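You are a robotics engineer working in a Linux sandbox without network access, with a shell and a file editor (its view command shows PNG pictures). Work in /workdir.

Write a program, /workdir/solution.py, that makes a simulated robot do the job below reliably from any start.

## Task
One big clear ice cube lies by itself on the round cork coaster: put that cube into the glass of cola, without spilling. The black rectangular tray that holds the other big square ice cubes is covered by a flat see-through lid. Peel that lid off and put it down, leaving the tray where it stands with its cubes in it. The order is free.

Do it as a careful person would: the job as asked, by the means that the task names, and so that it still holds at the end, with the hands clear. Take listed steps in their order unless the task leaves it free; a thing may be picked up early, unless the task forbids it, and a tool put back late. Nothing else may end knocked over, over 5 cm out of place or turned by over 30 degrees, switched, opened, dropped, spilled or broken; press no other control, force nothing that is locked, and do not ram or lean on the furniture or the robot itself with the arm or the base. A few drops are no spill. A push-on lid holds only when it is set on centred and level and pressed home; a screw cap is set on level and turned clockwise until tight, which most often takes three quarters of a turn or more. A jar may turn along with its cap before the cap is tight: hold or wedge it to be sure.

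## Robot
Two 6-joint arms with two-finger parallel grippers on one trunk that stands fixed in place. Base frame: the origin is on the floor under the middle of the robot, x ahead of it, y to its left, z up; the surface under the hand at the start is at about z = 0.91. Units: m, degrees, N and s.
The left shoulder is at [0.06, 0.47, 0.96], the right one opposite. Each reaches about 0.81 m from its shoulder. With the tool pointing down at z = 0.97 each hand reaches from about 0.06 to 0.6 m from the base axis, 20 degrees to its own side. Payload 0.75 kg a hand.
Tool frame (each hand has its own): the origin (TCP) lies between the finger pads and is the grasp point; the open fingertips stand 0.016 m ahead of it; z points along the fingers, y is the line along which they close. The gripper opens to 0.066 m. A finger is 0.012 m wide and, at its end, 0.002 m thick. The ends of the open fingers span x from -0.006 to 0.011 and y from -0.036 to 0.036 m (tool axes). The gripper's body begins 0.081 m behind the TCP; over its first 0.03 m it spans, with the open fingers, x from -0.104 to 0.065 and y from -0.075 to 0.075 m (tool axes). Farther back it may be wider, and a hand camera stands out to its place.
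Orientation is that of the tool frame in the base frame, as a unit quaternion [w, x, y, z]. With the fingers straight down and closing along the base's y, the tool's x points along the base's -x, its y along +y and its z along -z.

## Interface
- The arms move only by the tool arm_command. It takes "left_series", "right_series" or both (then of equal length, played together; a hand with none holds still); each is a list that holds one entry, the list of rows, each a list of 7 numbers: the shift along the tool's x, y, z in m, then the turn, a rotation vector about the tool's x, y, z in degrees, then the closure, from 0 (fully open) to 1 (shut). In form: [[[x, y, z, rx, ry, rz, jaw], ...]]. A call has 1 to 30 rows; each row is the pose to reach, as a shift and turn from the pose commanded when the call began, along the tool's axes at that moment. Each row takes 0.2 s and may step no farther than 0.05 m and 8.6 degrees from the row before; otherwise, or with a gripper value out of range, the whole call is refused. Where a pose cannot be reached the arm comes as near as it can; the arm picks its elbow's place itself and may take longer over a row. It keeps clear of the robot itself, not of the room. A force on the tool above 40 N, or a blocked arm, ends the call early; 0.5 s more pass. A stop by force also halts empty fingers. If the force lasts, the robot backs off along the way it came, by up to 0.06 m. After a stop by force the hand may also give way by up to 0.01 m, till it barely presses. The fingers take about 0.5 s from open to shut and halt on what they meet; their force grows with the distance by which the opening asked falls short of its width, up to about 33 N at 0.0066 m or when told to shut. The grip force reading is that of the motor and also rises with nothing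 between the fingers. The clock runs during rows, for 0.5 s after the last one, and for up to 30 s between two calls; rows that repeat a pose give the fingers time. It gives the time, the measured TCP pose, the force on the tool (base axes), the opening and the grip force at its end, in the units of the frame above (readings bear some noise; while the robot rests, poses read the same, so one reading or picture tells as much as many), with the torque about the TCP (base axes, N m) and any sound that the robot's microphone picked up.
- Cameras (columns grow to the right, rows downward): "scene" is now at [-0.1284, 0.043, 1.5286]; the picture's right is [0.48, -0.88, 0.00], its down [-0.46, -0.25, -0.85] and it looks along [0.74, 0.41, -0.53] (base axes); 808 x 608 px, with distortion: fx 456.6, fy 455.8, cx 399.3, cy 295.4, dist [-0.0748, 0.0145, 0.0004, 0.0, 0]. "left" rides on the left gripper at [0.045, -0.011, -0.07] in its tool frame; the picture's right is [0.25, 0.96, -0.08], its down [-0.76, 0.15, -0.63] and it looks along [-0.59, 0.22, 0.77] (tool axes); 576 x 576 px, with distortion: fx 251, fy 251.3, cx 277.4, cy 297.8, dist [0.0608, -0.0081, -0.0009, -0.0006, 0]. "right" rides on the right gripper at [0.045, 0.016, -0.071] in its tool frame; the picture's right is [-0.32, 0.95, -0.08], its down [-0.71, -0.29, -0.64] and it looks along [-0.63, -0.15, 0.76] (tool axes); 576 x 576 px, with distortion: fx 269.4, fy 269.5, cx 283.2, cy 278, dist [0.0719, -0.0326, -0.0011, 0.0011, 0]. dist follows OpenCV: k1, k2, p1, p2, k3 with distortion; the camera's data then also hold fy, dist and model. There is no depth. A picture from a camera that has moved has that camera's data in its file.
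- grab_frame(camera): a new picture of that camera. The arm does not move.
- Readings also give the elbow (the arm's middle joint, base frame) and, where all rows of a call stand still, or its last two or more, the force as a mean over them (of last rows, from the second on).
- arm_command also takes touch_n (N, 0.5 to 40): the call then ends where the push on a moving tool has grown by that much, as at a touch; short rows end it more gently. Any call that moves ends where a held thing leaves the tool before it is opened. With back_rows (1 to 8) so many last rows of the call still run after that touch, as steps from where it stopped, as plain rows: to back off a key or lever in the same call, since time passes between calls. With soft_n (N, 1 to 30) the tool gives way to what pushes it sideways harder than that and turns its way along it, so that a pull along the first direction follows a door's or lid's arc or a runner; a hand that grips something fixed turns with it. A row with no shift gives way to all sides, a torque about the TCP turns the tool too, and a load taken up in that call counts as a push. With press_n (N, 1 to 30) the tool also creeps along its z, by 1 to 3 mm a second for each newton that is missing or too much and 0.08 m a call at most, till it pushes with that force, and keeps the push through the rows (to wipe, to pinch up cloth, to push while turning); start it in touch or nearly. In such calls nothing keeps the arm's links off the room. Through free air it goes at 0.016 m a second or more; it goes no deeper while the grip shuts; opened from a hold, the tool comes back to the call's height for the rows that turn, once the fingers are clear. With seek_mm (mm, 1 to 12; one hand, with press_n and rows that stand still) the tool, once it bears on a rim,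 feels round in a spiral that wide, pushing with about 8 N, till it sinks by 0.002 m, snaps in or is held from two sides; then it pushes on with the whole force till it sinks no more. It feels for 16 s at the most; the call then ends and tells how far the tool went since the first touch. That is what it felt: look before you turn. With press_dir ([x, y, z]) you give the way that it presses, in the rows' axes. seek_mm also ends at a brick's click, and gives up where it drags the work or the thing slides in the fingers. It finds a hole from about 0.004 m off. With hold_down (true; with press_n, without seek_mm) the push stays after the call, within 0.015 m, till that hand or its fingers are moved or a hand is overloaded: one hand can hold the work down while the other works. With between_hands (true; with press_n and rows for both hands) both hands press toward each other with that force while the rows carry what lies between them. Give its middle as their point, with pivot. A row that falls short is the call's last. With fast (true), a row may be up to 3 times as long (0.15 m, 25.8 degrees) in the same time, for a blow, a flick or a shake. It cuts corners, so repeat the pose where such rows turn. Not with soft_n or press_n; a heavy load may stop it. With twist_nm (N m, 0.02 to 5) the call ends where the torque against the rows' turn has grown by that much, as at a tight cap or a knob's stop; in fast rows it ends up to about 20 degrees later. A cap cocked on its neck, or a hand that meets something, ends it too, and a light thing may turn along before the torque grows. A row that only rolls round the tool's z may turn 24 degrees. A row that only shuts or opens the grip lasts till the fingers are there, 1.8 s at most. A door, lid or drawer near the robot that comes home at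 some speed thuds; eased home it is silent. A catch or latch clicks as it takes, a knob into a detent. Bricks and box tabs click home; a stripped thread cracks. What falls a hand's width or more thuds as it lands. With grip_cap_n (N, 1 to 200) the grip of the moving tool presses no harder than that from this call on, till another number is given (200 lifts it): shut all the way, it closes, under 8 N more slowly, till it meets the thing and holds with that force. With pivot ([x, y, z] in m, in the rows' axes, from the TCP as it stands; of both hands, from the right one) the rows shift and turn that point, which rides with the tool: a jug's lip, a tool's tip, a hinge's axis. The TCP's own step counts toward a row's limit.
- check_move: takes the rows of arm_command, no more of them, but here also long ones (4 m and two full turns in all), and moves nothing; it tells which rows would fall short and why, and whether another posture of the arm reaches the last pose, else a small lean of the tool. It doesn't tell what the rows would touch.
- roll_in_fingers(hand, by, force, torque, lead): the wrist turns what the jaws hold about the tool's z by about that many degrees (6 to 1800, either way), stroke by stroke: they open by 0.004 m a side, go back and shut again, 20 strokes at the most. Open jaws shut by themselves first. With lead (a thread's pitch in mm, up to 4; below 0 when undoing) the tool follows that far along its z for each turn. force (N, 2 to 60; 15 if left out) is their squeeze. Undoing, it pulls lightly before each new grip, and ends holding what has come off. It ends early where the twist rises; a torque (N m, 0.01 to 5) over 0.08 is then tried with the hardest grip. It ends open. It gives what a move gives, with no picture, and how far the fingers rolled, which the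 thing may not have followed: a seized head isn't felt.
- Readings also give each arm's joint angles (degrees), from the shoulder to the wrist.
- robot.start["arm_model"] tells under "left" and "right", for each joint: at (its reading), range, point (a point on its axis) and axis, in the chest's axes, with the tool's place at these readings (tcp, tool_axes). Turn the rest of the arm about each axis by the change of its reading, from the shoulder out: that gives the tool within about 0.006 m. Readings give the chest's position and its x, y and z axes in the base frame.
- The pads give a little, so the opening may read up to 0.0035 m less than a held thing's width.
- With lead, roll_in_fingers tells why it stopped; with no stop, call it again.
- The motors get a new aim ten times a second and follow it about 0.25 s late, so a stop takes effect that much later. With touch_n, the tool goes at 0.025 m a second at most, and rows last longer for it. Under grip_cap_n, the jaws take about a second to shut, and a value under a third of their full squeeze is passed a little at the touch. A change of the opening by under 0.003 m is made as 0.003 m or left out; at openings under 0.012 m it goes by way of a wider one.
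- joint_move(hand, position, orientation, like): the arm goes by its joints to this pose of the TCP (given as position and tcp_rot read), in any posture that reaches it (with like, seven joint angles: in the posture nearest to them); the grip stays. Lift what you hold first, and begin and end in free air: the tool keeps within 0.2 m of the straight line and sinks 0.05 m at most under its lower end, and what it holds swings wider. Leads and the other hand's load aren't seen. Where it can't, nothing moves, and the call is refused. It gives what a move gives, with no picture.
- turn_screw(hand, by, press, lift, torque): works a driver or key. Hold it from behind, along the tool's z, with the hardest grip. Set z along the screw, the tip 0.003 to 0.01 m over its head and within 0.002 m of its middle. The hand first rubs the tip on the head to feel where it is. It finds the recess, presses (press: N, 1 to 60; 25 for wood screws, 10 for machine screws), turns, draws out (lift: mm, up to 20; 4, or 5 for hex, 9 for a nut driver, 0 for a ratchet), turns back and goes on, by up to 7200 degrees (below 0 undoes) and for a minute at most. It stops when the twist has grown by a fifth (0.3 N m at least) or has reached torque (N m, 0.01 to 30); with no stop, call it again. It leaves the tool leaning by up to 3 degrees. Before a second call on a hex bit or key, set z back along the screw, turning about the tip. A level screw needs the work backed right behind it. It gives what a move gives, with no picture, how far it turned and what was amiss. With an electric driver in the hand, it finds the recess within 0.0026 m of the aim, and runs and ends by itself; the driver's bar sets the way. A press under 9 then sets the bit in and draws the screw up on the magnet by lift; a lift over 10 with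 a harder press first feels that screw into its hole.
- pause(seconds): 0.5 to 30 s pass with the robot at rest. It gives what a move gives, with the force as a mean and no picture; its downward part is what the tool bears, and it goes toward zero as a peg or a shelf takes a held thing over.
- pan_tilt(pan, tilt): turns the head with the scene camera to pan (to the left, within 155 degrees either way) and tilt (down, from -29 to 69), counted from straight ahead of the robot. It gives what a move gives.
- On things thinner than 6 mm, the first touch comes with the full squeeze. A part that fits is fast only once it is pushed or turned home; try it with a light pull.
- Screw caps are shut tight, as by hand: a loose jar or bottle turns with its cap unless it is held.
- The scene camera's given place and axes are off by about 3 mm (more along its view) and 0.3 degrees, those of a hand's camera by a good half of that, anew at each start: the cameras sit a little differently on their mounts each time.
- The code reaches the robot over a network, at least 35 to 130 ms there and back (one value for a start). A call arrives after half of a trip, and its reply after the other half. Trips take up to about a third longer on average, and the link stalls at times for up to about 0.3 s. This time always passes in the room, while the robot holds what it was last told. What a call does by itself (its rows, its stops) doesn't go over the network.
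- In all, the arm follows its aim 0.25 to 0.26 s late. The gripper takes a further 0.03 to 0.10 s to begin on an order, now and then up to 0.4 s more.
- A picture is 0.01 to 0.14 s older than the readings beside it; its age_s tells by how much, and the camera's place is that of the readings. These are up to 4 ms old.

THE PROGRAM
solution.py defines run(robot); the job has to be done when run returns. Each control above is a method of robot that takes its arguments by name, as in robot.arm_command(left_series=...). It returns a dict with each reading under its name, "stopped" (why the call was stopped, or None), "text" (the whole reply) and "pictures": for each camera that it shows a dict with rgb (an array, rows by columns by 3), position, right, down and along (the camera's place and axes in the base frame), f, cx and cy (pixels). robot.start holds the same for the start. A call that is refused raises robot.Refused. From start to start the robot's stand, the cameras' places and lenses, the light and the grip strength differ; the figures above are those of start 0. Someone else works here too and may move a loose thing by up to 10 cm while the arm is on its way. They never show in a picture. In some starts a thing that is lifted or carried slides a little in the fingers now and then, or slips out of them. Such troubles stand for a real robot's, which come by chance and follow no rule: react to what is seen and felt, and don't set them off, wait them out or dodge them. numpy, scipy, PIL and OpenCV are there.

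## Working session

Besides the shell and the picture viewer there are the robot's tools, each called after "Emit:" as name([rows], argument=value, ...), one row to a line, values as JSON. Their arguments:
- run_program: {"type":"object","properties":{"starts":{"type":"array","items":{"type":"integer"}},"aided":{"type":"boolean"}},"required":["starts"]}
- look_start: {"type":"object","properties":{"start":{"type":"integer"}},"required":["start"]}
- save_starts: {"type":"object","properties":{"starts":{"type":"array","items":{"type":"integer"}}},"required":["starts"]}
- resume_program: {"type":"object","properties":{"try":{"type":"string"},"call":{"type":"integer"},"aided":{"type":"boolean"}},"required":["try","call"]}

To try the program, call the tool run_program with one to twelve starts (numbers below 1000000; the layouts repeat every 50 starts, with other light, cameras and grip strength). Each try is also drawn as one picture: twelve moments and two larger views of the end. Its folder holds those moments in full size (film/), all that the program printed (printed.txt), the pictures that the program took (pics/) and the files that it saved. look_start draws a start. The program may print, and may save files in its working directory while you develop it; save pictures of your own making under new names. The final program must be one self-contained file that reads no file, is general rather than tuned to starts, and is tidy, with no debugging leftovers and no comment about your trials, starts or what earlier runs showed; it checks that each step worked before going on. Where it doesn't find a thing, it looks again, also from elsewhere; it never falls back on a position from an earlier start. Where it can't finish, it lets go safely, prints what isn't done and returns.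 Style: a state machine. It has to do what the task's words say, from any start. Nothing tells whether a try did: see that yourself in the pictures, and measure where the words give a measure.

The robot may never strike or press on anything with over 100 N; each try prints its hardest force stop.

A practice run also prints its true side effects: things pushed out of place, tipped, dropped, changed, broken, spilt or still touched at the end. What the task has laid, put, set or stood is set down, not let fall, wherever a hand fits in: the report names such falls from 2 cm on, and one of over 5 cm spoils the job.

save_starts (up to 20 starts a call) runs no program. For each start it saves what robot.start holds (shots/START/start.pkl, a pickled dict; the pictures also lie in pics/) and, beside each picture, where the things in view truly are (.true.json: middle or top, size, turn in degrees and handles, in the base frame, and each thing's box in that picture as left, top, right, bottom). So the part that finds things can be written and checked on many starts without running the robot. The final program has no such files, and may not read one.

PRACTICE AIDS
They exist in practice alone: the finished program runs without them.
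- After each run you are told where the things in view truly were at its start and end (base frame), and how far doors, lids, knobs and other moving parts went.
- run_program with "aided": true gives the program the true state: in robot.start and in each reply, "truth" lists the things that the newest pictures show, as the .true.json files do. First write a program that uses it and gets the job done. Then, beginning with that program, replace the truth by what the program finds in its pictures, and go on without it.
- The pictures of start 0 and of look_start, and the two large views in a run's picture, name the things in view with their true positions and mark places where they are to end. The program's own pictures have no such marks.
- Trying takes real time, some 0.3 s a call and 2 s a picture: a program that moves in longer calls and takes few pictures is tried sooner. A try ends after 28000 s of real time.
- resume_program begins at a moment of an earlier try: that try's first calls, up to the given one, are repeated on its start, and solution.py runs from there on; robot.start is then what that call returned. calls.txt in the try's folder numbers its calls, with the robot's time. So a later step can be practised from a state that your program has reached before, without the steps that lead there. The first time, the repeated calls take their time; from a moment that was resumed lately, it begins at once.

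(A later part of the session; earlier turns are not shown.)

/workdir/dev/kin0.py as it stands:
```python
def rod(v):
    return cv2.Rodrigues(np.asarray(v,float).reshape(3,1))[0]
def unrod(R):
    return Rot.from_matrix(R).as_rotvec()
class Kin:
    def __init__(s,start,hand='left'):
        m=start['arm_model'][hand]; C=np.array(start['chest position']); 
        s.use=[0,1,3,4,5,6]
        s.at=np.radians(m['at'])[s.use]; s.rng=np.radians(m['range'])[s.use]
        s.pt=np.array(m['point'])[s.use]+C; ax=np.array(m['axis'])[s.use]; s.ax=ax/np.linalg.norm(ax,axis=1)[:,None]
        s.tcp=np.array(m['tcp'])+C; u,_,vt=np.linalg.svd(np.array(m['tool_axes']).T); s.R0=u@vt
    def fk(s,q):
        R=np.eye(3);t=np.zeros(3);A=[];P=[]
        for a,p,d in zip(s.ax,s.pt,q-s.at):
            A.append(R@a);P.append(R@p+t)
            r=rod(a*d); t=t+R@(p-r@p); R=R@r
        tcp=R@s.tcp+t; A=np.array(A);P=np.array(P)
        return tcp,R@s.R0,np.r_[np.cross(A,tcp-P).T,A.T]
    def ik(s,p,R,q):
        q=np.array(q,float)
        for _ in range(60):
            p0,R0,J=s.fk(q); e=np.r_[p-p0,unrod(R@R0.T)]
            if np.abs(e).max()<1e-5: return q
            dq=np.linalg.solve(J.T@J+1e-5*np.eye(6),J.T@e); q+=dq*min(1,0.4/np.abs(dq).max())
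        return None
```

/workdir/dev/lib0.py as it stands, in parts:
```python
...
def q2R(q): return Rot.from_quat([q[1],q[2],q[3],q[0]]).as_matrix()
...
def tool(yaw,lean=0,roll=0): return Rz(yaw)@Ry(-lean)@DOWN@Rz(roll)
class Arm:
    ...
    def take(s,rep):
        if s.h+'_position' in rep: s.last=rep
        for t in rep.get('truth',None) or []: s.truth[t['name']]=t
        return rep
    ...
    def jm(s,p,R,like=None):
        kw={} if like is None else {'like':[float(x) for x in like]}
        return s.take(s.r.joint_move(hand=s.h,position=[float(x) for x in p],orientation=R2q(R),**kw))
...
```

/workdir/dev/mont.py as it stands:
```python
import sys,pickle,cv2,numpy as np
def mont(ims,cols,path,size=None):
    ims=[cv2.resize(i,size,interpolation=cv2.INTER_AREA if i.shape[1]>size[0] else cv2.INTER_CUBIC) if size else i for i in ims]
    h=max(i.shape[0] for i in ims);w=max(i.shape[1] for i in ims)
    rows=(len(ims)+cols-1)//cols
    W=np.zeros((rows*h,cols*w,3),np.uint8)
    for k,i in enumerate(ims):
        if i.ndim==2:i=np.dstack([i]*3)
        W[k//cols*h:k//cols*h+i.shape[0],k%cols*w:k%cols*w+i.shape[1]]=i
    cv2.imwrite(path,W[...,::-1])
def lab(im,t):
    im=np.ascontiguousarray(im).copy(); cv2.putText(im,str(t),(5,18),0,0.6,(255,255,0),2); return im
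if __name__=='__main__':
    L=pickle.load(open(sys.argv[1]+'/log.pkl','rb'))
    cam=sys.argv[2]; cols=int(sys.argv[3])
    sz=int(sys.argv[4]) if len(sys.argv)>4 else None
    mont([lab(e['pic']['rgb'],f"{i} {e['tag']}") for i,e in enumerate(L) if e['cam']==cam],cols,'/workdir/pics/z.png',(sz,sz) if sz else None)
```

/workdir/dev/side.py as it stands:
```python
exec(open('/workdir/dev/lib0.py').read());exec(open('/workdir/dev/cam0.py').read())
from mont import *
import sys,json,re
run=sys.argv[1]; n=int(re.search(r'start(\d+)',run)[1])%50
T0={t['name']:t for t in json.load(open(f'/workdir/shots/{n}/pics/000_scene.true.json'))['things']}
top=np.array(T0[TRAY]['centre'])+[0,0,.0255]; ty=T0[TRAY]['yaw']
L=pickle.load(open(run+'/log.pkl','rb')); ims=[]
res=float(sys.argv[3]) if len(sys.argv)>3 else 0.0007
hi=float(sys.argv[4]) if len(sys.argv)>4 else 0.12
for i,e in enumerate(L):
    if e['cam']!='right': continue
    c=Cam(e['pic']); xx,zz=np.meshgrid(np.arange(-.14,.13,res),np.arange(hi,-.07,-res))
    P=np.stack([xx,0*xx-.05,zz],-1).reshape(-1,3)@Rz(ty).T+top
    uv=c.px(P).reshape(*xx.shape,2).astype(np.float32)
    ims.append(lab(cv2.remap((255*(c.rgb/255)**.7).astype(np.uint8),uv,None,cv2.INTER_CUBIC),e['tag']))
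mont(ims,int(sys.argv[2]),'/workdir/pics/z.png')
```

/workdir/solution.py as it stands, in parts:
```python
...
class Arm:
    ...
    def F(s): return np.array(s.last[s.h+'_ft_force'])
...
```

Emit:
resume_program(try="010_start5", call=21, aided=true)

```text
start 5: the program ran to its end; ended at 78 s after 22 calls; force stops 0; side effects: cube tray lid is still touched; picture: runs/011_start5/film.png
truly, at the start (base frame, m): big ice cube in the cola middle [0.394, -0.071, 0.929], turned -92.0 degrees; glass of cola middle [0.429, 0.327, 0.949], turned -77.0 degrees; big-cube ice tray middle [0.497, 0.13, 0.928], turned 2.0 degrees; lid of the big-cube ice tray middle [0.497, 0.13, 0.953], turned 2.0 degrees; lid of the spare ice tray middle [0.604, -0.387, 0.953], turned -84.0 degrees; spare ice tray middle [0.604, -0.387, 0.928], turned -84.0 degrees; coaster middle [0.394, -0.071, 0.906], turned -92.0 degrees
truly, at the end (base frame, m): big ice cube in the cola middle [0.394, -0.071, 0.929], turned -92.0 degrees; glass of cola middle [0.429, 0.327, 0.949], turned -77.0 degrees; big-cube ice tray middle [0.504, 0.128, 0.928], turned 0.0 degrees; lid of the big-cube ice tray middle [0.513, 0.14, 1.002], turned -14.0 degrees; big ice cube middle [0.505, 0.153, 0.928], turned 0.0 degrees; big ice cube middle [0.453, 0.103, 0.928], turned 0.0 degrees; big ice cube middle [0.505, 0.102, 0.928], turned 0.0 degrees; big ice cube middle [0.556, 0.154, 0.928], turned 0.0 degrees; coaster middle [0.394, -0.071, 0.906], turned -92.0 degrees; big ice cube middle [0.556, 0.103, 0.928], turned 0.0 degrees; domed top of the ice ball mould middle [0.625, -0.093, 0.943], turned -60.0 degrees; ice ball mould middle [0.625, -0.093, 0.915], turned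 -60.0 degrees; top drawer unit drawer middle [0.471, -0.081, 0.772], slid to 0.0 (shut 0.0, open 0.475); lid of the spare ice tray middle [0.604, -0.387, 0.953], turned -84.0 degrees; spare ice tray middle [0.604, -0.387, 0.928], turned -84.0 degrees; left unit drawer middle [0.453, 0.451, 0.772], slid to 0.0 (shut 0.0, open 0.475)
truly, parts that move: top drawer unit drawer slides from 0 (shut) to 475 (open) mm: 0 at the start, 0 to 0 on the way, 0 at the end; left unit drawer slides from 0 (shut) to 475 (open) mm: 0 at the start, 0 to 0 on the way, 0 at the end; second drawer unit drawer slides from 0 (shut) to 475 (open) mm: 0 at the start, 0 to 0 on the way, 0 at the end
0 [-28.   2.  50.] 0.0025 tray [  6.  -0. -25.] 0 lid [ 9. -0. 32.] 0 [-4. 68.] 
up [14.2 -8.6 14. ] [-22.   1.  53.] 0.0025 tray [  7.  -1. -24.] 1 lid [ 9. -1. 33.] 1 [-4. 70.] 
up [ 15.3 -12.8   9.2] [-33.  -0.  49.] 0.0025 tray [  7.  -1. -25.] 0 lid [10. -2. 31.] 1 [-5. 67.] 
up [-8.6  7.7 -7.9] [-26.  -3.  65.] 0.0025 tray [  7.  -2. -25.] 0 lid [19. -9. 30.] 20 [-21.  83.] 
up [-16.2  14.3  -8.6] [-28.  -3.  63.] 0.0025 tray [  7.  -2. -25.] 0 lid [19. -8. 31.] 17 [-17.  81.] 
up [  8.4 -10.8   7.1] [-28.  -1.  70.] 0.0025 tray [  7.  -2. -25.] 0 lid [20. -5. 39.] 16 [-10.  87.] 
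wait [ 9.4 -9.7  6.7] [-28.  -1.  70.] 0.0025 tray [  7.  -2. -25.] 0 lid [20. -5. 38.] 17 [-11.  87.] 
wait [ 9.9 -9.9  6.5] [-28.  -1.  70.] 0.0025 tray [  7.  -2. -25.] 0 lid [20. -5. 38.] 17 [-11.  87.] 
wait [  9.3 -10.6   6.5] [-28.  -1.  70.] 0.0025 tray [  7.  -2. -25.] 0 lid [20. -5. 38.] 17 [-11.  87.] 
roll5 [ 18.2 -17.4   6.1] [-28.   3.  68.] 0.0025 tray [  7.  -2. -25.] 0 lid [19. -6. 39.] 18 [-10.  89.] 
roll10 [ 14.  -14.8   4.8] [-29.  12.  74.] 0.0025 tray [  7.  -2. -25.] 0 lid [19.  1. 49.] 16 [-1. 99.] 
roll15 [ 15.8 -15.5   5.9] [-27.  17.  76.] 0.0025 tray [  7.  -2. -25.] 0 lid [18.  2. 52.] 21 [ -2. 105.] 
roll20 [ 15.7 -13.6   4.8] [-28.  23.  76.] 0.0025 tray [  7.  -2. -25.] 0 lid [18.  6. 54.] 24 [ -1. 109.] 
roll25 [ 15.7 -11.1   5.6] [-28.  29.  76.] 0.0025 tray [  7.  -2. -25.] 0 lid [18.  8. 56.] 29 [ -3. 115.] 
roll30 [15.9 -9.8  3.5] [-27.  35.  75.] 0.0025 tray [  7.  -2. -25.] 0 lid [16.  9. 48.] 37 [-19. 117.]
```

```bash
cd /workdir/dev; python3 side.py $(ls -d ../runs/* | tail -1) 4
```

```text
(no output)
```

View /workdir/pics/z.png

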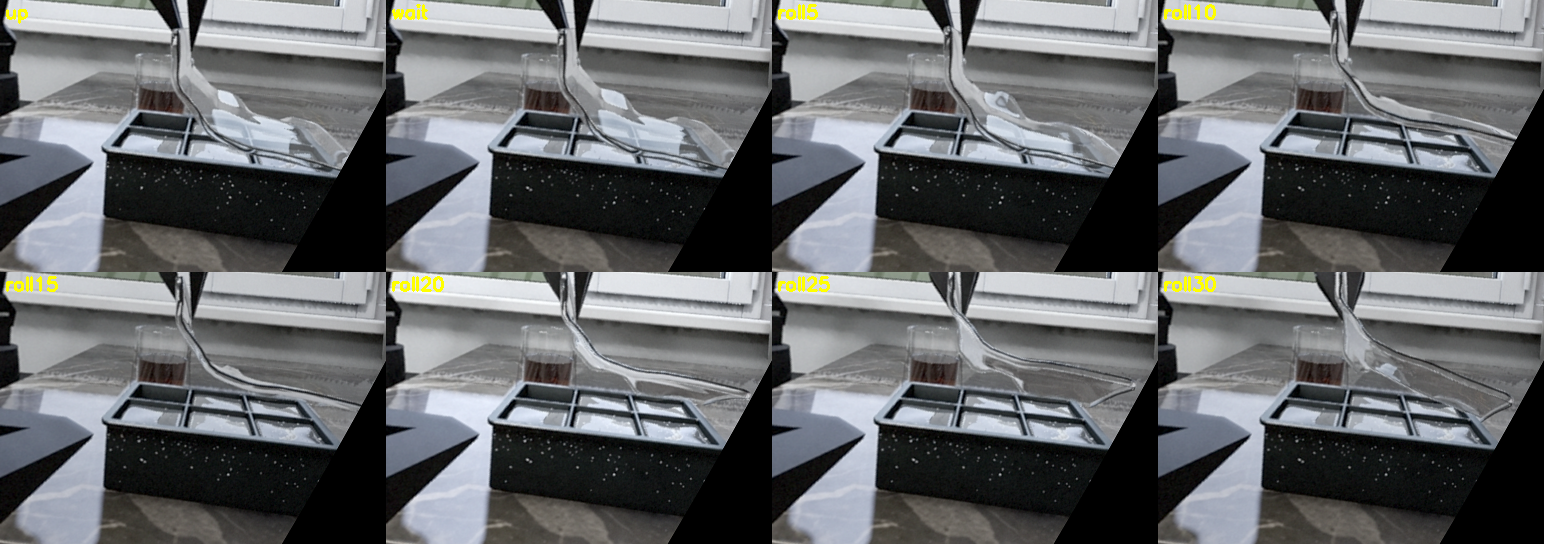

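```bash
cd /workdir/dev; cat > t4.py <<'E'
exec(open('/workdir/dev/lib0.py').read());exec(open('/workdir/dev/kin0.py').read())
np.set_printoptions(precision=2,formatter={'float':lambda x:f'{x:5.2f}'})
H=pickle.load(open('/workdir/runs/011_start5/hist.pkl','rb'))
for h in H[:7]:
    print('want',np.degrees(h['qt']-h['q0']),'got',np.degrees(h['q1']-h['q0']),'c-m',np.degrees(h['qc']-h['q1']))
print(np.degrees(h['q1']))
for n in (0,5):
    D=pickle.load(open(f'/workdir/runs/005_start{n}/id.pkl','rb'))
    k=Kin(pickle.load(open(f'/workdir/shots/{n}/start.pkl','rb')))
    Q=np.array([k.ik(np.array(r['left_position']),q2R(r['left_tcp_rot']),qc) for qc,r,t in D]); C=np.array([d[0] for d in D])
    print('ik-read',np.degrees(Q[:3])-np.array([d[1]['left_joint angles'] for d in D[:3]])[:,k.use])
    TAU=np.array([k.fk(q)[2].T@np.r_[r['left_ft_force'],r['left_ft_torque']] for q,(qc,r,t) in zip(Q,D)])
    for sl in (slice(0,55),slice(55,110)):
        q=np.degrees(Q[sl]);c=np.degrees(C[sl]);dq=np.diff(q,axis=0);e=(c-q)[1:];tau=TAU[sl][1:]
        print(n,' | '.join(f"{e[dq[:,j]<-.4,j].mean():5.2f} {e[dq[:,j]>.4,j].mean():5.2f} sd{e[dq[:,j]>.4,j].std():.2f} t{tau[dq[:,j]>.4,j].mean():4.1f}" for j in range(6)))
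E
python3 t4.py
```

```text
want [ 1.53 -2.46  4.07 -3.56 -4.47  2.06] got [ 1.12 -1.63  2.92 -3.73 -4.14  1.71] c-m [ 0.63 -1.73  1.53 -0.13 -0.73  0.60]
want [ 0.41 -0.76  0.26  0.19  0.47  0.19] got [ 0.68 -0.41  1.09  0.71  0.95  0.56] c-m [ 0.37 -2.08  0.71 -0.05 -0.40  0.24]
want [-0.27 -0.25 -1.74 -0.51  0.34 -0.52] got [-0.13 -0.29 -2.30 -0.44 -0.00 -1.50] c-m [-0.21 -2.04  0.50 -0.72 -0.06  0.72]
want [-0.14  0.14 -0.40 -0.06  1.16  0.83] got [ 0.09  0.37 -0.30  0.16  0.81  0.59] c-m [-0.44 -0.64  0.41 -0.94  0.29  1.46]
want [-0.23 -0.03 -1.57 -0.20  1.62 -0.01] got [-0.11 -0.03 -1.20 -0.12  1.24  0.15] c-m [-0.56 -1.08  0.04 -1.02  0.67  1.26]
want [-2.02 -4.39  6.85  3.81 -6.18 -0.71] got [-1.97 -3.50  6.16  4.12 -5.80 -0.77] c-m [-0.58 -3.14  1.46 -0.74 -0.50  1.03]
want [-2.21 -4.76  6.85  3.79 -6.23 -1.41] got [-2.31 -5.26  7.65  4.01 -6.78 -1.43] c-m [-0.48 -2.64  0.66 -0.96  0.05  1.05]
[39.82 19.90 67.98 -2.56 74.12 -46.55]
ik-read [[-0.05  0.02 -0.02  0.16 -0.07 -0.17]
 [ 0.01  0.02 -0.11  0.07  0.20  0.03]
 [ 0.07  0.05 -0.06  0.01  0.17  0.17]]
0 -0.04  0.25 sd0.09 t-0.3 | -1.38  0.14 sd0.09 t-0.9 | -0.67 -0.07 sd0.19 t-2.2 | -0.55 -0.18 sd0.22 t 0.2 | -0.31  0.23 sd0.17 t-0.5 |  0.16  0.27 sd0.27 t-0.0
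0 -0.08  0.13 sd0.07 t-0.3 | -1.98 -0.05 sd0.09 t-1.1 | -0.66 -0.18 sd0.13 t-2.7 | -0.10  0.20 sd0.14 t-0.2 | -0.19  0.17 sd0.25 t 0.1 | -0.12  0.17 sd0.13 t-0.0
ik-read [[ 0.07 -0.06 -0.03 -0.02 -0.04  0.02]
 [-0.04 -0.03 -0.04  0.08  0.02 -0.08]
 [-0.03 -0.03 -0.05  0.06  0.01  0.07]]
5 -0.14  0.17 sd0.07 t-0.3 | -2.05 -0.16 sd0.07 t-1.2 | -0.87 -0.02 sd0.10 t-2.4 | -0.54 -0.09 sd0.14 t 0.3 | -0.10  0.17 sd0.10 t 0.2 | -0.06  0.21 sd0.19 t-0.0
5 -0.09  0.17 sd0.08 t-0.4 | -2.03 -0.11 sd0.16 t-1.3 | -0.76 -0.13 sd0.11 t-3.1 | -0.17  0.15 sd0.12 t-0.2 | -0.12  0.22 sd0.24 t 0.1 | -0.10  0.23 sd0.14 t-0.0
```

```bash
cd /workdir; cat > dev/e10.py <<'E'
def run(robot):
    a=Arm(robot); k=Kin(robot.start); D=[]
    a.jm([.35,.35,1.12],tool(0,0)); q=np.radians(a.q[k.use]); pc,Rc=np.array([.35,.35,1.12]),tool(0,0); qc=k.ik(pc,Rc,q)
    def toq(qn,hold,stepdeg):
        nonlocal pc,Rc,qc
        n=int(np.ceil(np.abs(np.degrees(qn-qc)).max()/stepdeg)); 
        Q=[qc+(qn-qc)*min(1,j/n) for j in range(1,n+1+hold)]
        while Q:
            rows=[]
            for q in Q[:30]:
                p,R,_=k.fk(q); rows.append([float(x) for x in (*(Rc.T@(p-pc)),*np.degrees(unrod(Rc.T@R)),0)])
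            a.take(robot.arm_command(left_series=[rows])); pc,Rc=p,R; Q=Q[30:]
            assert not a.last['stopped']
        qc=qn
    rng=np.random.default_rng(1)
    for r,az,z,yaw,lean,roll in [(.3,-20,1.1,-20,0,0),(.42,-10,1.08,-10,0,0),(.52,-25,1.04,-25,5,0),(.58,-50,1.03,-50,25,0),(.68,-55,1.03,-55,55,0),(.6,-35,1.06,-10,45,60),(.52,-35,1.06,0,55,90),(.4,-35,1.06,0,55,90),(.33,-25,1.07,0,60,90),(.45,-25,1.08,0,25,90)]:
        p=np.array([.06+r*np.cos(np.radians(az)),.47+r*np.sin(np.radians(az)),z]); q=k.ik(p,tool(yaw,lean,roll),qc)
        if q is None: print('skip',r); continue
        sg=rng.choice([-1,1],6); sg[2]=-sg[1]
        for d in (sg,-sg):
            toq(q-d*np.radians(3.2),0,2.5); toq(q,4,1); D.append((q,d,a.last))
    pickle.dump(D,open('id.pkl','wb'))
E
cat dev/lib0.py dev/kin0.py dev/e10.py > solution.py
```

```text
(no output)
```

Emit:
run_program(starts=[1,2,3])

```text
start 1: the program ran to its end; ended at 85 s after 41 calls; force stops 0; side effects: none; picture: runs/012_start1/film.png
truly, at the start (base frame, m): big ice cube in the cola middle [0.433, 0.095, 0.931], turned -89.0 degrees; glass of cola middle [0.446, 0.54, 0.951], turned -75.0 degrees; big-cube ice tray middle [0.53, 0.319, 0.931], turned 6.0 degrees; lid of the big-cube ice tray middle [0.53, 0.319, 0.955], turned 6.0 degrees; kitchen scale tare button middle [0.66, -0.557, 0.924], slid to -0.0 (shut 0.0, open 0.002); coaster middle [0.433, 0.095, 0.908], turned -89.0 degrees
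truly, at the end (base frame, m): big ice cube in the cola middle [0.433, 0.095, 0.931], turned -89.0 degrees; glass of cola middle [0.446, 0.54, 0.951], turned -75.0 degrees; big-cube ice tray middle [0.53, 0.319, 0.931], turned 6.0 degrees; lid of the big-cube ice tray middle [0.53, 0.319, 0.955], turned 6.0 degrees; coaster middle [0.433, 0.095, 0.908], turned -89.0 degrees; domed top of the ice ball mould middle [0.672, 0.105, 0.946], turned -57.0 degrees; ice ball mould middle [0.672, 0.105, 0.918], turned -57.0 degrees; sliver of ice middle [0.716, 0.128, 0.944], turned -61.0 degrees; top drawer unit drawer middle [0.517, 0.107, 0.775], slid to 0.0 (shut 0.0, open 0.475); kitchen scale tare button middle [0.66, -0.557, 0.924], slid to -0.0 (shut 0.0, open 0.002)
truly, parts that move: kitchen scale tare button slides from 0 (shut) to 2 (open) mm: -0 at the start, -0 to -0 on the way, -0 at the end; left unit drawer slides from 0 (shut) to 475 (open) mm: 0 at the start, 0 to 0 on the way, 0 at the end; top drawer unit drawer slides from 0 (shut) to 475 (open) mm: 0 at the start, 0 to 0 on the way, 0 at the end; second drawer unit drawer slides from 0 (shut) to 475 (open) mm: 0 at the start, 0 to 0 on the way, 0 at the end; right unit drawer slides from 0 (shut) to 475 (open) mm: 0 at the start, 0 to 0 on the way, 0 at the end

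start 2: the program ran to its end; ended at 84 s after 41 calls; force stops 0; side effects: none; picture: runs/012_start2/film.png
truly, at the start (base frame, m): big ice cube in the cola middle [0.468, -0.108, 0.932], turned -96.0 degrees; glass of cola middle [0.51, 0.31, 0.952], turned -91.0 degrees; big-cube ice tray middle [0.573, 0.093, 0.931], turned 0.0 degrees; lid of the big-cube ice tray middle [0.573, 0.093, 0.956], turned 0.0 degrees; lid of the spare ice tray middle [0.664, -0.427, 0.956], turned -86.0 degrees; spare ice tray middle [0.664, -0.427, 0.931], turned -86.0 degrees; coaster middle [0.468, -0.108, 0.909], turned -96.0 degrees
truly, at the end (base frame, m): big ice cube in the cola middle [0.468, -0.108, 0.932], turned -96.0 degrees; glass of cola middle [0.51, 0.31, 0.952], turned -91.0 degrees; big-cube ice tray middle [0.573, 0.093, 0.931], turned 0.0 degrees; lid of the big-cube ice tray middle [0.573, 0.093, 0.956], turned 0.0 degrees; left unit drawer middle [0.539, 0.415, 0.775], slid to 0.0 (shut 0.0, open 0.475); lid of the spare ice tray middle [0.664, -0.427, 0.956], turned -86.0 degrees; coaster middle [0.468, -0.108, 0.909], turned -96.0 degrees; spare ice tray middle [0.664, -0.427, 0.931], turned -86.0 degrees
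truly, parts that move: left unit drawer slides from 0 (shut) to 475 (open) mm: 0 at the start, 0 to 0 on the way, 0 at the end; top drawer unit drawer slides from 0 (shut) to 475 (open) mm: 0 at the start, 0 to 0 on the way, 0 at the end; second drawer unit drawer slides from 0 (shut) to 475 (open) mm: 0 at the start, 0 to 0 on the way, 0 at the end

start 3: the program ran to its end; ended at 83 s after 41 calls; force stops 0; side effects: none; picture: runs/012_start3/film.png
truly, at the start (base frame, m): big ice cube in the cola middle [0.493, -0.018, 0.941], turned -84.0 degrees; glass of cola middle [0.607, 0.398, 0.961], turned -101.0 degrees; big-cube ice tray middle [0.632, 0.153, 0.94], turned -7.0 degrees; lid of the spare ice tray middle [0.662, -0.374, 0.965], turned -93.0 degrees; lid of the big-cube ice tray middle [0.632, 0.153, 0.965], turned -7.0 degrees; spare ice tray middle [0.662, -0.374, 0.94], turned -93.0 degrees; kitchen scale tare button middle [0.574, -0.731, 0.934], slid to -0.0 (shut 0.0, open 0.002); right unit drawer middle [0.514, -0.58, 0.785], slid to 0.0 (shut 0.0, open 0.475)
truly, at the end (base frame, m): big ice cube in the cola middle [0.493, -0.018, 0.941], turned -84.0 degrees; glass of cola middle [0.607, 0.398, 0.961], turned -101.0 degrees; big-cube ice tray middle [0.632, 0.153, 0.94], turned -7.0 degrees; lid of the big-cube ice tray middle [0.632, 0.153, 0.965], turned -7.0 degrees; coaster middle [0.493, -0.018, 0.918], turned -84.0 degrees; left unit drawer middle [0.637, 0.477, 0.785], slid to 0.0 (shut 0.0, open 0.475); lid of the spare ice tray middle [0.662, -0.374, 0.965], turned -93.0 degrees; spare ice tray middle [0.662, -0.374, 0.94], turned -93.0 degrees; kitchen scale tare button middle [0.574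, -0.731, 0.934], slid to -0.0 (shut 0.0, open 0.002); right unit drawer middle [0.514, -0.58, 0.785], slid to 0.0 (shut 0.0, open 0.475)
truly, parts that move: kitchen scale tare button slides from 0 (shut) to 2 (open) mm: -0 at the start, -0 to -0 on the way, -0 at the end; right unit drawer slides from 0 (shut) to 475 (open) mm: 0 at the start, 0 to 0 on the way, 0 at the end; left unit drawer slides from 0 (shut) to 475 (open) mm: 0 at the start, 0 to 0 on the way, 0 at the end; top drawer unit drawer slides from 0 (shut) to 475 (open) mm: 0 at the start, 0 to 0 on the way, 0 at the end; second drawer unit drawer slides from 0 (shut) to 475 (open) mm: 0 at the start, 0 to 0 on the way, 0 at the end
```

```bash
cd /workdir/dev; cat > t5.py <<'E'
exec(open('/workdir/dev/lib0.py').read());exec(open('/workdir/dev/kin0.py').read())
np.set_printoptions(precision=2,formatter={'float':lambda x:f'{x:5.2f}'})
import glob
for d in sorted(glob.glob('/workdir/runs/012_*')):
    n=int(d.split('start')[1]); D=pickle.load(open(d+'/id.pkl','rb')); k=Kin(pickle.load(open(f'/workdir/shots/{n}/start.pkl','rb')))
    print(n)
    for A,B in zip(D[::2],D[1::2]):
        e=[np.degrees(q-k.ik(np.array(r['left_position']),q2R(r['left_tcp_rot']),q)) for q,sg,r in (A,B)]
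        J=k.fk(A[0])[2]
        print('mid',(e[0]+e[1])/2,'half',(e[0]-e[1])/2*A[1],'Jz',J[2,1:5])
E
python3 t5.py
```

```text
1
mid [ 0.02 -0.70 -0.51  0.05  0.15  0.01] half [ 0.33  0.81  0.40  0.26  0.23  0.36] Jz [-0.30 -0.30 -0.00  0.00]
mid [ 0.04 -1.26 -0.15  0.04 -0.15 -0.03] half [ 0.09  1.05  0.38 -0.02  0.19  0.20] Jz [-0.42 -0.30 -0.00  0.00]
mid [-0.02 -1.64 -0.16  0.07 -0.23 -0.00] half [ 0.15  1.28  0.51  0.02  0.24  0.26] Jz [-0.52 -0.31 -0.00 -0.02]
mid [ 0.04 -1.55 -0.36 -0.05 -0.15 -0.09] half [ 0.16  1.30  0.45  0.17  0.25  0.16] Jz [-0.58 -0.38 -0.00 -0.08]
mid [ 0.01 -1.55 -0.65 -0.01 -0.04  0.21] half [ 0.19  1.39  0.52  0.05  0.25  0.13] Jz [-0.68 -0.46 -0.00 -0.16]
mid [ 0.02 -1.50 -0.35 -0.13 -0.24 -0.06] half [ 0.16  1.31  0.65  0.31  0.46 -0.03] Jz [-0.60 -0.42 -0.08 -0.10]
mid [ 0.02 -1.15 -0.55  0.03  0.02 -0.35] half [ 0.20  1.00  0.38  0.33  0.26  0.32] Jz [-0.51 -0.40 -0.12 -0.04]
mid [ 0.03 -0.82 -0.41 -0.37  0.01  0.27] half [ 0.16  0.83  0.42  0.14  0.16  0.20] Jz [-0.38 -0.38 -0.13 -0.01]
mid [ 0.18 -0.45 -0.37 -0.47  0.05  0.48] half [ 0.18  0.75  0.39 -0.09  0.22  0.23] Jz [-0.30 -0.41 -0.12 -0.02]
mid [ 0.12 -1.10 -0.43 -0.27  0.06  0.24] half [ 0.19  1.11  0.55  0.17  0.40  0.13] Jz [-0.45 -0.37 -0.04 -0.07]
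2
mid [-0.02 -0.62 -0.46 -0.13 -0.00 -0.11] half [ 0.22  0.73  0.35  0.06  0.33  0.22] Jz [-0.30 -0.30  0.00  0.00]
mid [ 0.03 -1.20 -0.44 -0.03  0.03  0.01] half [ 0.21  1.07  0.54  0.17  0.17  0.15] Jz [-0.42 -0.30  0.00  0.00]
mid [-0.04 -1.30 -0.74  0.03  0.09 -0.08] half [ 0.20  1.10  0.25  0.17  0.24  0.14] Jz [-0.52 -0.31  0.00 -0.02]
mid [ 0.07 -1.63 -0.15 -0.17 -0.45  0.11] half [ 0.25  1.29  0.37  0.36  0.34 -0.02] Jz [-0.58 -0.38  0.00 -0.08]
mid [ 0.05 -1.63 -0.37 -0.06 -0.24  0.08] half [ 0.08  1.34  0.38 -0.03  0.07 -0.06] Jz [-0.68 -0.46  0.00 -0.16]
mid [ 0.03 -1.44 -0.54 -0.10 -0.16  0.02] half [ 0.20  1.27  0.72  0.19  0.58  0.15] Jz [-0.60 -0.42 -0.08 -0.10]
mid [ 0.05 -1.14 -0.53 -0.23 -0.01  0.05] half [ 0.13  1.03  0.36 -0.01  0.09 -0.04] Jz [-0.51 -0.40 -0.12 -0.04]
mid [-0.16 -0.82 -0.57 -0.07 -0.10  0.03] half [ 0.17  0.86  0.37  0.01  0.17  0.04] Jz [-0.38 -0.38 -0.13 -0.01]
mid [-0.05 -0.67 -0.22 -0.31 -0.05  0.22] half [ 0.12  0.64  0.39 -0.13  0.42  0.41] Jz [-0.30 -0.41 -0.12 -0.02]
mid [ 0.09 -1.17 -0.29 -0.11 -0.17  0.18] half [ 0.09  1.10  0.66 -0.10  0.53  0.05] Jz [-0.45 -0.37 -0.04 -0.07]
3
mid [ 0.07 -0.92 -0.24  0.21  0.01  0.08] half [ 0.29  0.64  0.26  0.17  0.35  0.45] Jz [-0.30 -0.30  0.00  0.00]
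mid [-0.06 -1.21 -0.26  0.03 -0.14  0.04] half [ 0.26  1.10  0.60  0.22  0.32  0.23] Jz [-0.42 -0.30  0.00  0.00]
mid [-0.02 -1.46 -0.48  0.08  0.22 -0.11] half [-0.02  1.38  1.22  0.09  0.79  0.31] Jz [-0.52 -0.31  0.00 -0.02]
mid [ 0.01 -1.33 -0.81  0.00  0.11  0.06] half [ 0.10  1.27  0.61  0.20 -0.01  0.13] Jz [-0.58 -0.38  0.00 -0.08]
mid [-0.01 -1.52 -0.83  0.14  0.20 -0.11] half [ 0.11  1.21  0.62  0.05  0.45  0.13] Jz [-0.68 -0.46  0.00 -0.16]
mid [ 0.06 -1.29 -1.08 -0.01  0.41 -0.06] half [ 0.11  1.21  0.74  0.10  0.32  0.08] Jz [-0.60 -0.42 -0.08 -0.10]
mid [-0.01 -1.41 -0.13 -0.29 -0.20  0.15] half [ 0.06  1.07  0.68  0.27  0.33  0.27] Jz [-0.51 -0.40 -0.12 -0.04]
mid [ 0.10 -0.68 -0.71 -0.17  0.35 -0.06] half [ 0.13  0.68  0.49  0.28  0.19  0.19] Jz [-0.38 -0.38 -0.13 -0.01]
mid [ 0.11 -0.44 -0.33 -0.64 -0.16  0.56] half [-0.17  0.53  0.52  0.25  0.34 -0.05] Jz [-0.30 -0.41 -0.12 -0.02]
mid [ 0.25 -1.08 -0.51 -0.30  0.08  0.32] half [ 0.18  0.78  0.33  0.18  0.07  0.30] Jz [-0.45 -0.37 -0.04 -0.07]
```

```bash
mkdir -p /workdir/src; cd /workdir; cat > src/00_head.py <<'E'
"""Puts the ice cube from the coaster into the cola and peels the lid off the ice tray."""
import cv2
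import numpy as np
from scipy import ndimage
from scipy.spatial.transform import Rotation

E
cat > src/10_geom.py <<'E'

# ---------------------------------------------------------------- geometry

UP = np.array([0.0, 0.0, 1.0])


def vec(*values):
    return np.array(values, float)


def unit(v):
    return v / (np.linalg.norm(v, axis=-1, keepdims=True) + 1e-12)


def turn(rotvec):
    """Rotation matrix of a rotation vector in radians."""
    return cv2.Rodrigues(np.array(rotvec, float).reshape(3, 1))[0]


def rotvec_of(matrix):
    return Rotation.from_matrix(matrix).as_rotvec()


def rot_z(degrees):
    return turn([0, 0, np.radians(degrees)])


def orthonormal(matrix):
    u, _, vt = np.linalg.svd(np.array(matrix, float))
    return u @ vt


def heading(v):
    return float(np.degrees(np.arctan2(v[1], v[0])))


def wrap(angle, period):
    return (angle + period / 2) % period - period / 2


def tool_axes(yaw, lean=0.0, roll=0.0):
    """Fingers down, then rolled about themselves, then swung out by lean toward the heading yaw."""
    return rot_z(yaw) @ turn([0, -np.radians(lean), 0]) @ np.diag([-1.0, 1.0, -1.0]) @ rot_z(roll)


class Pose:
    """A rigid placement; a @ b places b, a pose or points, in the frame a."""

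    def __init__(self, p=(0, 0, 0), R=None):
        self.p = np.array(p, float)
        self.R = np.eye(3) if R is None else R

    def __matmul__(self, other):
        if isinstance(other, Pose):
            return Pose(self.p + self.R @ other.p, self.R @ other.R)
        return np.asarray(other, float) @ self.R.T + self.p

    def inv(self):
        return Pose(-self.R.T @ self.p, self.R.T)

    def shifted(self, by):
        return Pose(self.p + by, self.R)

    def toward(self, other, share):
        return Pose(self.p + share * (other.p - self.p), turn(share * rotvec_of(other.R @ self.R.T)) @ self.R)

    def distance(self, other):
        """Metres and degrees between two poses."""
        return np.linalg.norm(other.p - self.p), np.degrees(np.linalg.norm(rotvec_of(other.R @ self.R.T)))

E
cat > src/20_arm.py <<'E'

# ---------------------------------------------------------------- the arm

class Setback(Exception):
    """A step did not work."""


class Chain:
    """Kinematics of one arm, from the robot's own model."""

    def __init__(self, start, hand):
        model = start["arm_model"][hand]
        chest = Pose(start["chest position"], np.array(start["chest axes"], float).T)
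        self.joints = [i for i, (low, high) in enumerate(model["range"]) if high > low]
        self.rest = np.radians(model["at"])[self.joints]
        self.limits = np.radians(model["range"])[self.joints]
        self.points = chest @ np.array(model["point"])[self.joints]
        self.axes = unit(np.array(model["axis"])[self.joints] @ chest.R.T)
        self.tool = chest @ Pose(model["tcp"], orthonormal(np.array(model["tool_axes"]).T))
        self.shoulder = self.points[1]

    def frames(self, q):
        """The tool's pose and each joint's point and axis."""
        link, points, axes = Pose(), [], []
        for axis, point, angle in zip(self.axes, self.points, q - self.rest):
            points.append(link @ point)
            axes.append(link.R @ axis)
            R = turn(axis * angle)
            link = link @ Pose(point - R @ point, R)
        return link @ self.tool, np.array(points), np.array(axes)

    def pose(self, q):
        return self.frames(q)[0]

    def solve(self, goal, q, margin=4.0):
        """Joint angles near q that reach the goal with some degrees to spare, or None."""
        q = np.array(q, float)
        for _ in range(40):
            tool, points, axes = self.frames(q)
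            miss = np.r_[goal.p - tool.p, rotvec_of(goal.R @ tool.R.T)]
            if np.abs(miss).max() < 2e-5:
                room = np.minimum(q - self.limits[:, 0], self.limits[:, 1] - q)
                return q if np.degrees(room.min()) >= margin else None
            J = np.r_[np.cross(axes, tool.p - points).T, axes.T]
            step = np.linalg.solve(J.T @ J + 1e-6 * np.eye(6), J.T @ miss)
            q += step * min(1.0, 0.4 / np.abs(step).max())
        return None


class Arm:
    """Moves one hand along straight lines, leading each joint by its sag and friction."""

    def __init__(self, robot, hand):
        self.robot, self.hand = robot, hand
        self.chain = Chain(robot.start, hand)
        self.reading = robot.start
        self.opening = min(self.gap, MAX_GAP)
        self.forget_commands()

    @property
    def pose(self):
        w, x, y, z = self.reading[self.hand + "_tcp_rot"]
        return Pose(self.reading[self.hand + "_position"], Rotation.from_quat([x, y, z, w]).as_matrix())

    @property
    def gap(self):
        return self.reading[self.hand + "_finger_gap"]

    @property
    def angles(self):
        coarse = np.radians(self.reading[self.hand + "_joint angles"])[self.chain.joints]
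        fine = self.chain.solve(self.pose, coarse, margin=-5)
        return fine if fine is not None and np.abs(fine - coarse).max() < 0.02 else coarse

    @property
    def aim(self):
        return self.chain.pose(self.q)

    def forget_commands(self):
        self.q = self.angles
        self.commanded = self.pose
        self.slack = np.zeros(6)
        self.trim = np.zeros(6)

    def lead(self, q, slack):
        """How far the command has to be ahead of the joints; slack is -1..1 within their friction."""
        points = self.chain.frames(q)[1]
        load = (points[2] - points[1]) @ unit((points[4] - points[1]) * [1, 1, 0])
        sag = vec(0, -0.82 - 3.3 * load, -0.45, 0, 0, 0)
        friction = vec(0.15, 0.8 + 2.2 * load, 0.42, 0.13, 0.22, 0.15)
        return np.radians(sag + friction * slack)

    def plan(self, goals, step=0.025, q=None):
        """Joint angles row by row through the goals, or None where the arm cannot follow."""
        q = self.q if q is None else q
        here, path = self.chain.pose(q), []
        for goal in goals:
            metres, degrees = here.distance(goal)
            count = int(max(1, np.ceil(metres / step), np.ceil(degrees / 5)))
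            for i in range(1, count + 1):
                nxt = self.chain.solve(here.toward(goal, i / count), q)
                if nxt is None or np.abs(nxt - q).max() > 1.0:
                    return None
                parts = int(max(1, np.ceil(np.abs(nxt - q).max() / 0.14)))
                path += [q + (nxt - q) * k / parts for k in range(1, parts + 1)]
                q = nxt
            here = goal
        return path

    def follow(self, path, opening=None, rest=2, **options):
        """Runs a path of joint angles; opening is one gap or one for each row."""
        gaps = np.broadcast_to(self.opening if opening is None else opening, len(path))
        path, gaps = list(path) + [path[-1]] * rest, list(gaps) + [gaps[-1]] * rest
        rows, last = [], self.commanded
        for i, q in enumerate(path):
            ahead = path[min(i + 1, len(path) - 1)] - self.q
            self.slack = np.clip(self.slack + np.degrees(ahead) / 0.2, -1, 1)
            self.q = q
            pose = self.chain.pose(q + self.trim + self.lead(q, self.slack))
            metres, degrees = last.distance(pose)
            parts = int(max(1, np.ceil(metres / 0.048), np.ceil(degrees / 7.5)))
            rows += [(last.toward(pose, k / parts), gaps[i]) for k in range(1, parts + 1)]
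            last = pose
        while rows:
            count = min(30, len(rows))
            while count > 1 and max(self.commanded.distance(pose)[1] for pose, _ in rows[:count]) > 80:
                count -= 1
            self.send(rows[:count], **options)
            rows = rows[count:]

    def send(self, rows, **options):
        origin, series = self.commanded.inv(), []
        for pose, gap in rows:
            step = origin @ pose
            closure = np.clip(1 - gap / MAX_GAP, 0, 1)
            series.append([float(v) for v in (*step.p, *np.degrees(rotvec_of(step.R)), closure)])
        self.reading = self.robot.arm_command(**{self.hand + "_series": [series]}, **options)
        self.commanded, self.opening = rows[-1]
        metres, degrees = self.pose.distance(self.commanded)
        if self.reading["stopped"] or metres > 0.07 or degrees > 12:
            self.forget_commands()
            raise Setback(f"the {self.hand} arm was stopped: {self.reading['stopped'] or 'it fell short'}")

    def move(self, *goals, step=0.025, **options):
        path = self.plan(goals, step)
        if path is None:
            raise Setback(f"the {self.hand} arm cannot reach {goals[-1].p.round(3)}")
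        self.follow(path, **options)

    def jump(self, goal, q):
        """Goes by the joints, through free air, to a pose in the posture q."""
        commanded = self.chain.pose(q + self.lead(q, 0))
        x, y, z, w = (float(v) for v in Rotation.from_matrix(commanded.R).as_quat())
        like = np.zeros(len(self.reading[self.hand + "_joint angles"]))
        like[self.chain.joints] = np.degrees(q)
        self.reading = self.robot.joint_move(hand=self.hand, position=commanded.p.tolist(),
                                             orientation=[w, x, y, z], like=like.tolist())
        self.forget_commands()
        if self.reading["stopped"]:
            raise Setback(f"the {self.hand} arm was stopped: {self.reading['stopped']}")
        self.commanded = commanded
        self.slack = np.clip((q - self.q) / (self.lead(q, 1) - self.lead(q, 0)), -1, 1)

    def grip(self, opening, rows=4, **options):
        self.send([(self.commanded, opening)] * rows, **options)

E
cat > dev/devx.py <<'E'
import pickle, os, re, json
np.set_printoptions(precision=4, suppress=True, linewidth=160)
MAX_GAP=0.066
T_CUBE='big ice cube in the cola';T_GLASS='glass of cola';T_TRAY='big-cube ice tray';T_LID='lid of the big-cube ice tray'
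class Spy:
    """wraps robot, logs pictures and truth"""
    def __init__(s,robot):
        s.r=robot; s.start=robot.start; s.Refused=robot.Refused; s.log=[]; s.truth={}; s.last=robot.start; s.tag=''
        s.note(robot.start); s.n=int(re.search(r'start(\d+)',os.getcwd())[1]); s.T0=dict(s.truth)
    def note(s,rep):
        for t in rep.get('truth') or []: s.truth[t['name']]=t
        if 'left_position' in rep: s.last=rep
        for cam,pic in rep.get('pictures',{}).items():
            s.log.append(dict(tag=s.tag,cam=cam,pic=pic,read={k:v for k,v in s.last.items() if k not in('pictures','truth','text')},truth=dict(s.truth)))
        return rep
    def __getattr__(s,name):
        f=getattr(s.r,name)
        return lambda **kw: s.note(f(**kw))
    def shot(s,cam,tag=''):
        s.tag=tag; return s.grab_frame(camera=cam)
    def save(s): pickle.dump(s.log,open('log.pkl','wb'))
E
cat > dev/lidx.py <<'E'
class X:
    def __init__(s,robot):
        s.r=Spy(robot); s.a=Arm(s.r,'left'); s.b=Arm(s.r,'right'); s.T=s.r.truth
        t=s.T[T_TRAY]; s.ty=t['yaw']; s.F=Pose(np.array(t['centre'])+[0,0,.0255],rot_z(s.ty))
        s.a.jump(None,s.a.q); s.off=np.zeros(3)
    def tip(s): return s.F.inv()@(s.a.pose@[0,-s.a.gap/2,0.016])-s.off
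    def loc(s,n):
        t=s.T[n]; return (s.F.inv()@t['centre']*1000).round(0),t['yaw']-s.ty,t['tilt'],((np.array(t['foot_top_z'])-s.F.p[2])*1000).round()
    def say(s,t): print(t,(s.tip()*1000).round(),s.a.gap,'tray',*s.loc(T_TRAY)[:3],'lid',*s.loc(T_LID))
    def at(s,x,z,lean,g,y=0,yaw=0,roll=0):
        R=tool_axes(yaw,lean,90+roll); return s.F@Pose(vec(x,y,z)+s.off-R@[0,-g/2,.016],R)
    def to(s,x,z,lean,g,y=0,yaw=0,roll=0,**kw): s.a.move(s.at(x,z,lean,g,y,yaw,roll),opening=g,**kw)
    def observer(s):
        s.b.move(s.F@Pose((-0.03,-0.25,0.16),tool_axes(70,60,0)),s.F@Pose((-0.01,-0.15,0.10),tool_axes(75,65,-45)))
    def side(s,tag): s.r.shot('right',tag)
    def catch(s,g=0.03,L=55):
        s.to(-.14,.08,L,g); s.to(-.115,-.015,L,g)
        for x in np.arange(-0.106,-0.04,0.003):
            s.to(x,-.015,L,g)
            if s.loc(T_TRAY)[0][0]>0.5: break
        s.off[0]=x-(-.079+s.loc(T_TRAY)[0][0]/1000); x=-.0805+s.loc(T_TRAY)[0][0]/1000
        for z in np.arange(-.012,.04,.003):
            s.to(x,z,L,g,step=.0015)
            if s.loc(T_LID)[3][1]>13: break
        s.off[2]=z-(s.loc(T_LID)[3][1]/1000-.008)
        s.off[0]+=s.loc(T_TRAY)[0][0]/1000
        s.say(f'caught off {s.off}')
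E
cat > dev/e11.py <<'E'
def run(robot):
    s=X(robot); a=s.a
    try:
        s.observer(); s.catch()
        s.to(-.067,.010,55,.03,step=.003); s.say('in')
        s.to(-.066,.016,55,0,rest=4); s.say('shut')
        h=vec(-.013,0); r=0.055
        for th in (35,50,65,80,90):
            t=np.radians(th); s.to(h[0]-r*np.cos(t),h[1]+r*np.sin(t),max(15,90-th),0,step=.004); s.say(f'arc{th}')
        s.side('arc')
        for z in np.arange(.058,.125,.003):
            s.to(-.013,z,15+max(0,z-.07)*300,0,step=.001); s.say('up')
            if round(z*1000)%2==0: s.side(f'{z:.3f}')
    finally: s.r.save()
E
cat > dev/b.sh <<'E'
cd /workdir; cat src/00_head.py dev/devx.py src/10_geom.py src/20_arm.py dev/lidx.py dev/$1 > solution.py
E
sh dev/b.sh e11.py; sed -i "s/if e\['cam'\]!='right': continue/if e['cam']!='right' or not e['tag']: continue/" dev/side.py
```

```text
(no output)
```

Emit:
run_program(starts=[5], aided=true)

```text
start 5: the program ran to its end; ended at 90 s after 65 calls; force stops 0; side effects: cube tray lid is still touched; cube tray does not stay where it was left; picture: runs/013_start5/film.png
truly, at the start (base frame, m): big ice cube in the cola middle [0.394, -0.071, 0.929], turned -92.0 degrees; glass of cola middle [0.429, 0.327, 0.949], turned -77.0 degrees; big-cube ice tray middle [0.497, 0.13, 0.928], turned 2.0 degrees; lid of the big-cube ice tray middle [0.497, 0.13, 0.953], turned 2.0 degrees; lid of the spare ice tray middle [0.604, -0.387, 0.953], turned -84.0 degrees; spare ice tray middle [0.604, -0.387, 0.928], turned -84.0 degrees; coaster middle [0.394, -0.071, 0.906], turned -92.0 degrees
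truly, at the end (base frame, m): big ice cube in the cola middle [0.394, -0.071, 0.929], turned -92.0 degrees; glass of cola middle [0.429, 0.327, 0.949], turned -77.0 degrees; big-cube ice tray middle [0.479, 0.14, 0.932], turned -8.0 degrees; lid of the big-cube ice tray middle [0.516, 0.13, 1.009], turned 1.0 degrees; big ice cube middle [0.476, 0.115, 0.932], turned -9.0 degrees; big ice cube middle [0.484, 0.165, 0.931], turned -8.0 degrees; big ice cube middle [0.527, 0.108, 0.934], turned -8.0 degrees; big ice cube middle [0.425, 0.122, 0.93], turned -9.0 degrees; big ice cube middle [0.535, 0.158, 0.933], turned -8.0 degrees; coaster middle [0.394, -0.071, 0.906], turned -92.0 degrees; floor of the far left cell of the big-cube ice tra middle [0.433, 0.172, 0.906], slid to -0.0 (shut 0.0, open 0.03); domed top of the ice ball mould middle [0.625, -0.093, 0.943], turned -60.0 degrees; ice ball mould middle [0.625, -0.093, 0.915], turned -60.0 degrees; top drawer unit drawer middle [0.471, -0.081, 0.772], slid to 0.0 (shut 0.0, open 0.475); twisted glass middle [0.797, -0.241, 0.949], turned -96.0 degrees; lid of the spare ice tray middle [0.604, -0.387, 0.953], turned -84.0 degrees
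truly, parts that move: top drawer unit drawer slides from 0 (shut) to 475 (open) mm: 0 at the start, 0 to 0 on the way, 0 at the end; second drawer unit drawer slides from 0 (shut) to 475 (open) mm: 0 at the start, 0 to 0 on the way, 0 at the end; left unit drawer slides from 0 (shut) to 475 (open) mm: 0 at the start, 0 to 0 on the way, 0 at the end; floor of the far left cell of the big-cube ice tra slides from 0 (shut) to 30 (open) mm: -0 at the start, -0 to -0 on the way, -0 at the end
.   3. -25.] -2.0 0 lid [ 6.  3. 27.] -2.0 2 [-5. 59.]
arc65 [-37.   2.  48.] 0.0018 tray [  2.   3. -25.] -2.0 0 lid [ 6.  3. 31.] -2.0 1 [-5. 67.]
arc80 [-22.   2.  52.] 0.0018 tray [  2.   3. -25.] -2.0 0 lid [ 6.  3. 33.] -2.0 2 [-6. 73.]
arc90 [-14.   2.  53.] 0.0018 tray [  2.   3. -25.] -2.0 0 lid [ 6.  3. 34.] -2.0 2 [-6. 75.]
up [-13.   1.  56.] 0.0018 tray [  2.   3. -25.] -2.0 0 lid [12.  3. 31.] -2.0 9 [-14.  77.]
up [-13.   2.  59.] 0.0018 tray [  2.   3. -25.] -2.0 0 lid [14.  3. 31.] -2.0 13 [-17.  79.]
up [-13.   1.  62.] 0.0018 tray [  2.   3. -25.] -2.0 0 lid [14.  3. 31.] -2.0 14 [-18.  83.]
up [-13.   1.  64.] 0.0018 tray [  2.   3. -25.] -3.0 0 lid [14.  3. 31.] -2.0 16 [-20.  85.]
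up [-13.   1.  67.] 0.0018 tray [  2.   4. -25.] -4.0 0 lid [14.  3. 31.] -2.0 19 [-23.  87.]
up [-14.   1.  69.] 0.0018 tray [  1.   4. -25.] -4.0 0 lid [14.  3. 32.] -2.0 20 [-24.  89.]
up [-14.   1.  70.] 0.0018 tray [  1.   5. -25.] -5.0 0 lid [14.  2. 32.] -2.0 22 [-25.  91.]
up [-13.   1.  74.] 0.0018 tray [  0.   6. -24.] -6.0 0 lid [15.  2. 33.] -2.0 24 [-27.  93.]
up [-13.   1.  75.] 0.0018 tray [  0.   6. -24.] -6.0 1 lid [14.  3. 33.] -3.0 24 [-27.  95.]
up [-13.   1.  77.] 0.0018 tray [  0.   6. -24.] -6.0 1 lid [15.  2. 35.] -3.0 25 [-26.  97.]
up [-13.   0.  81.] 0.0018 tray [ -1.   6. -24.] -7.0 0 lid [16.  1. 36.] -3.0 30 [-28. 101.]
up [-13.  -0.  83.] 0.0018 tray [ -1.   6. -24.] -7.0 1 lid [17.  1. 37.] -3.0 31 [-27. 103.]
up [-12.  -0.  87.] 0.0018 tray [ -1.   6. -24.] -7.0 1 lid [19.  0. 39.] -3.0 35 [-27. 107.]
up [-13.  -1.  89.] 0.0018 tray [ -1.   6. -24.] -7.0 1 lid [21.  0. 40.] -2.0 38 [-27. 109.]
up [-13.  -1.  92.] 0.0018 tray [ -4.   7. -24.] -8.0 1 lid [20.  0. 42.] -3.0 40 [-27. 111.]
up [-13.  -1.  96.] 0.0018 tray [ -8.   8. -24.] -9.0 1 lid [18. -1. 43.] -3.0 42 [-27. 115.]
up [-14.  -1.  97.] 0.0018 tray [ -8.   8. -24.] -8.0 1 lid [19.  0. 44.] -2.0 44 [-27. 117.]
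up [-13.  -1. 100.] 0.0018 tray [-12.  10. -24.] -9.0 1 lid [17.  0. 45.] -2.0 47 [-27. 119.]
up [-14.  -1. 103.] 0.0018 tray [-15.  11. -24.] -9.0 0 lid [16.  0. 47.] -2.0 49 [-27. 123.]
up [-14.  -1. 104.] 0.0018 tray [-15.  12. -24.] -9.0 1 lid [18.  0. 48.] -1.0 52 [-27. 123.]
up [-14.  -1. 107.] 0.0018 tray [-16.  12. -23.] -10.0 1 lid [19.  0. 50.] -1.0 54 [-25. 127.]
up [-13.  -1. 111.] 0.0018 tray [-17.  12. -22.] -10.0 2 lid [20.  0. 53.] 0.0 57 [-23. 131.]
up [-13.  -2. 114.] 0.0018 tray [-18.  11. -21.] -10.0 2 lid [19. -1. 55.] -1.0 58 [-21. 133.]
```

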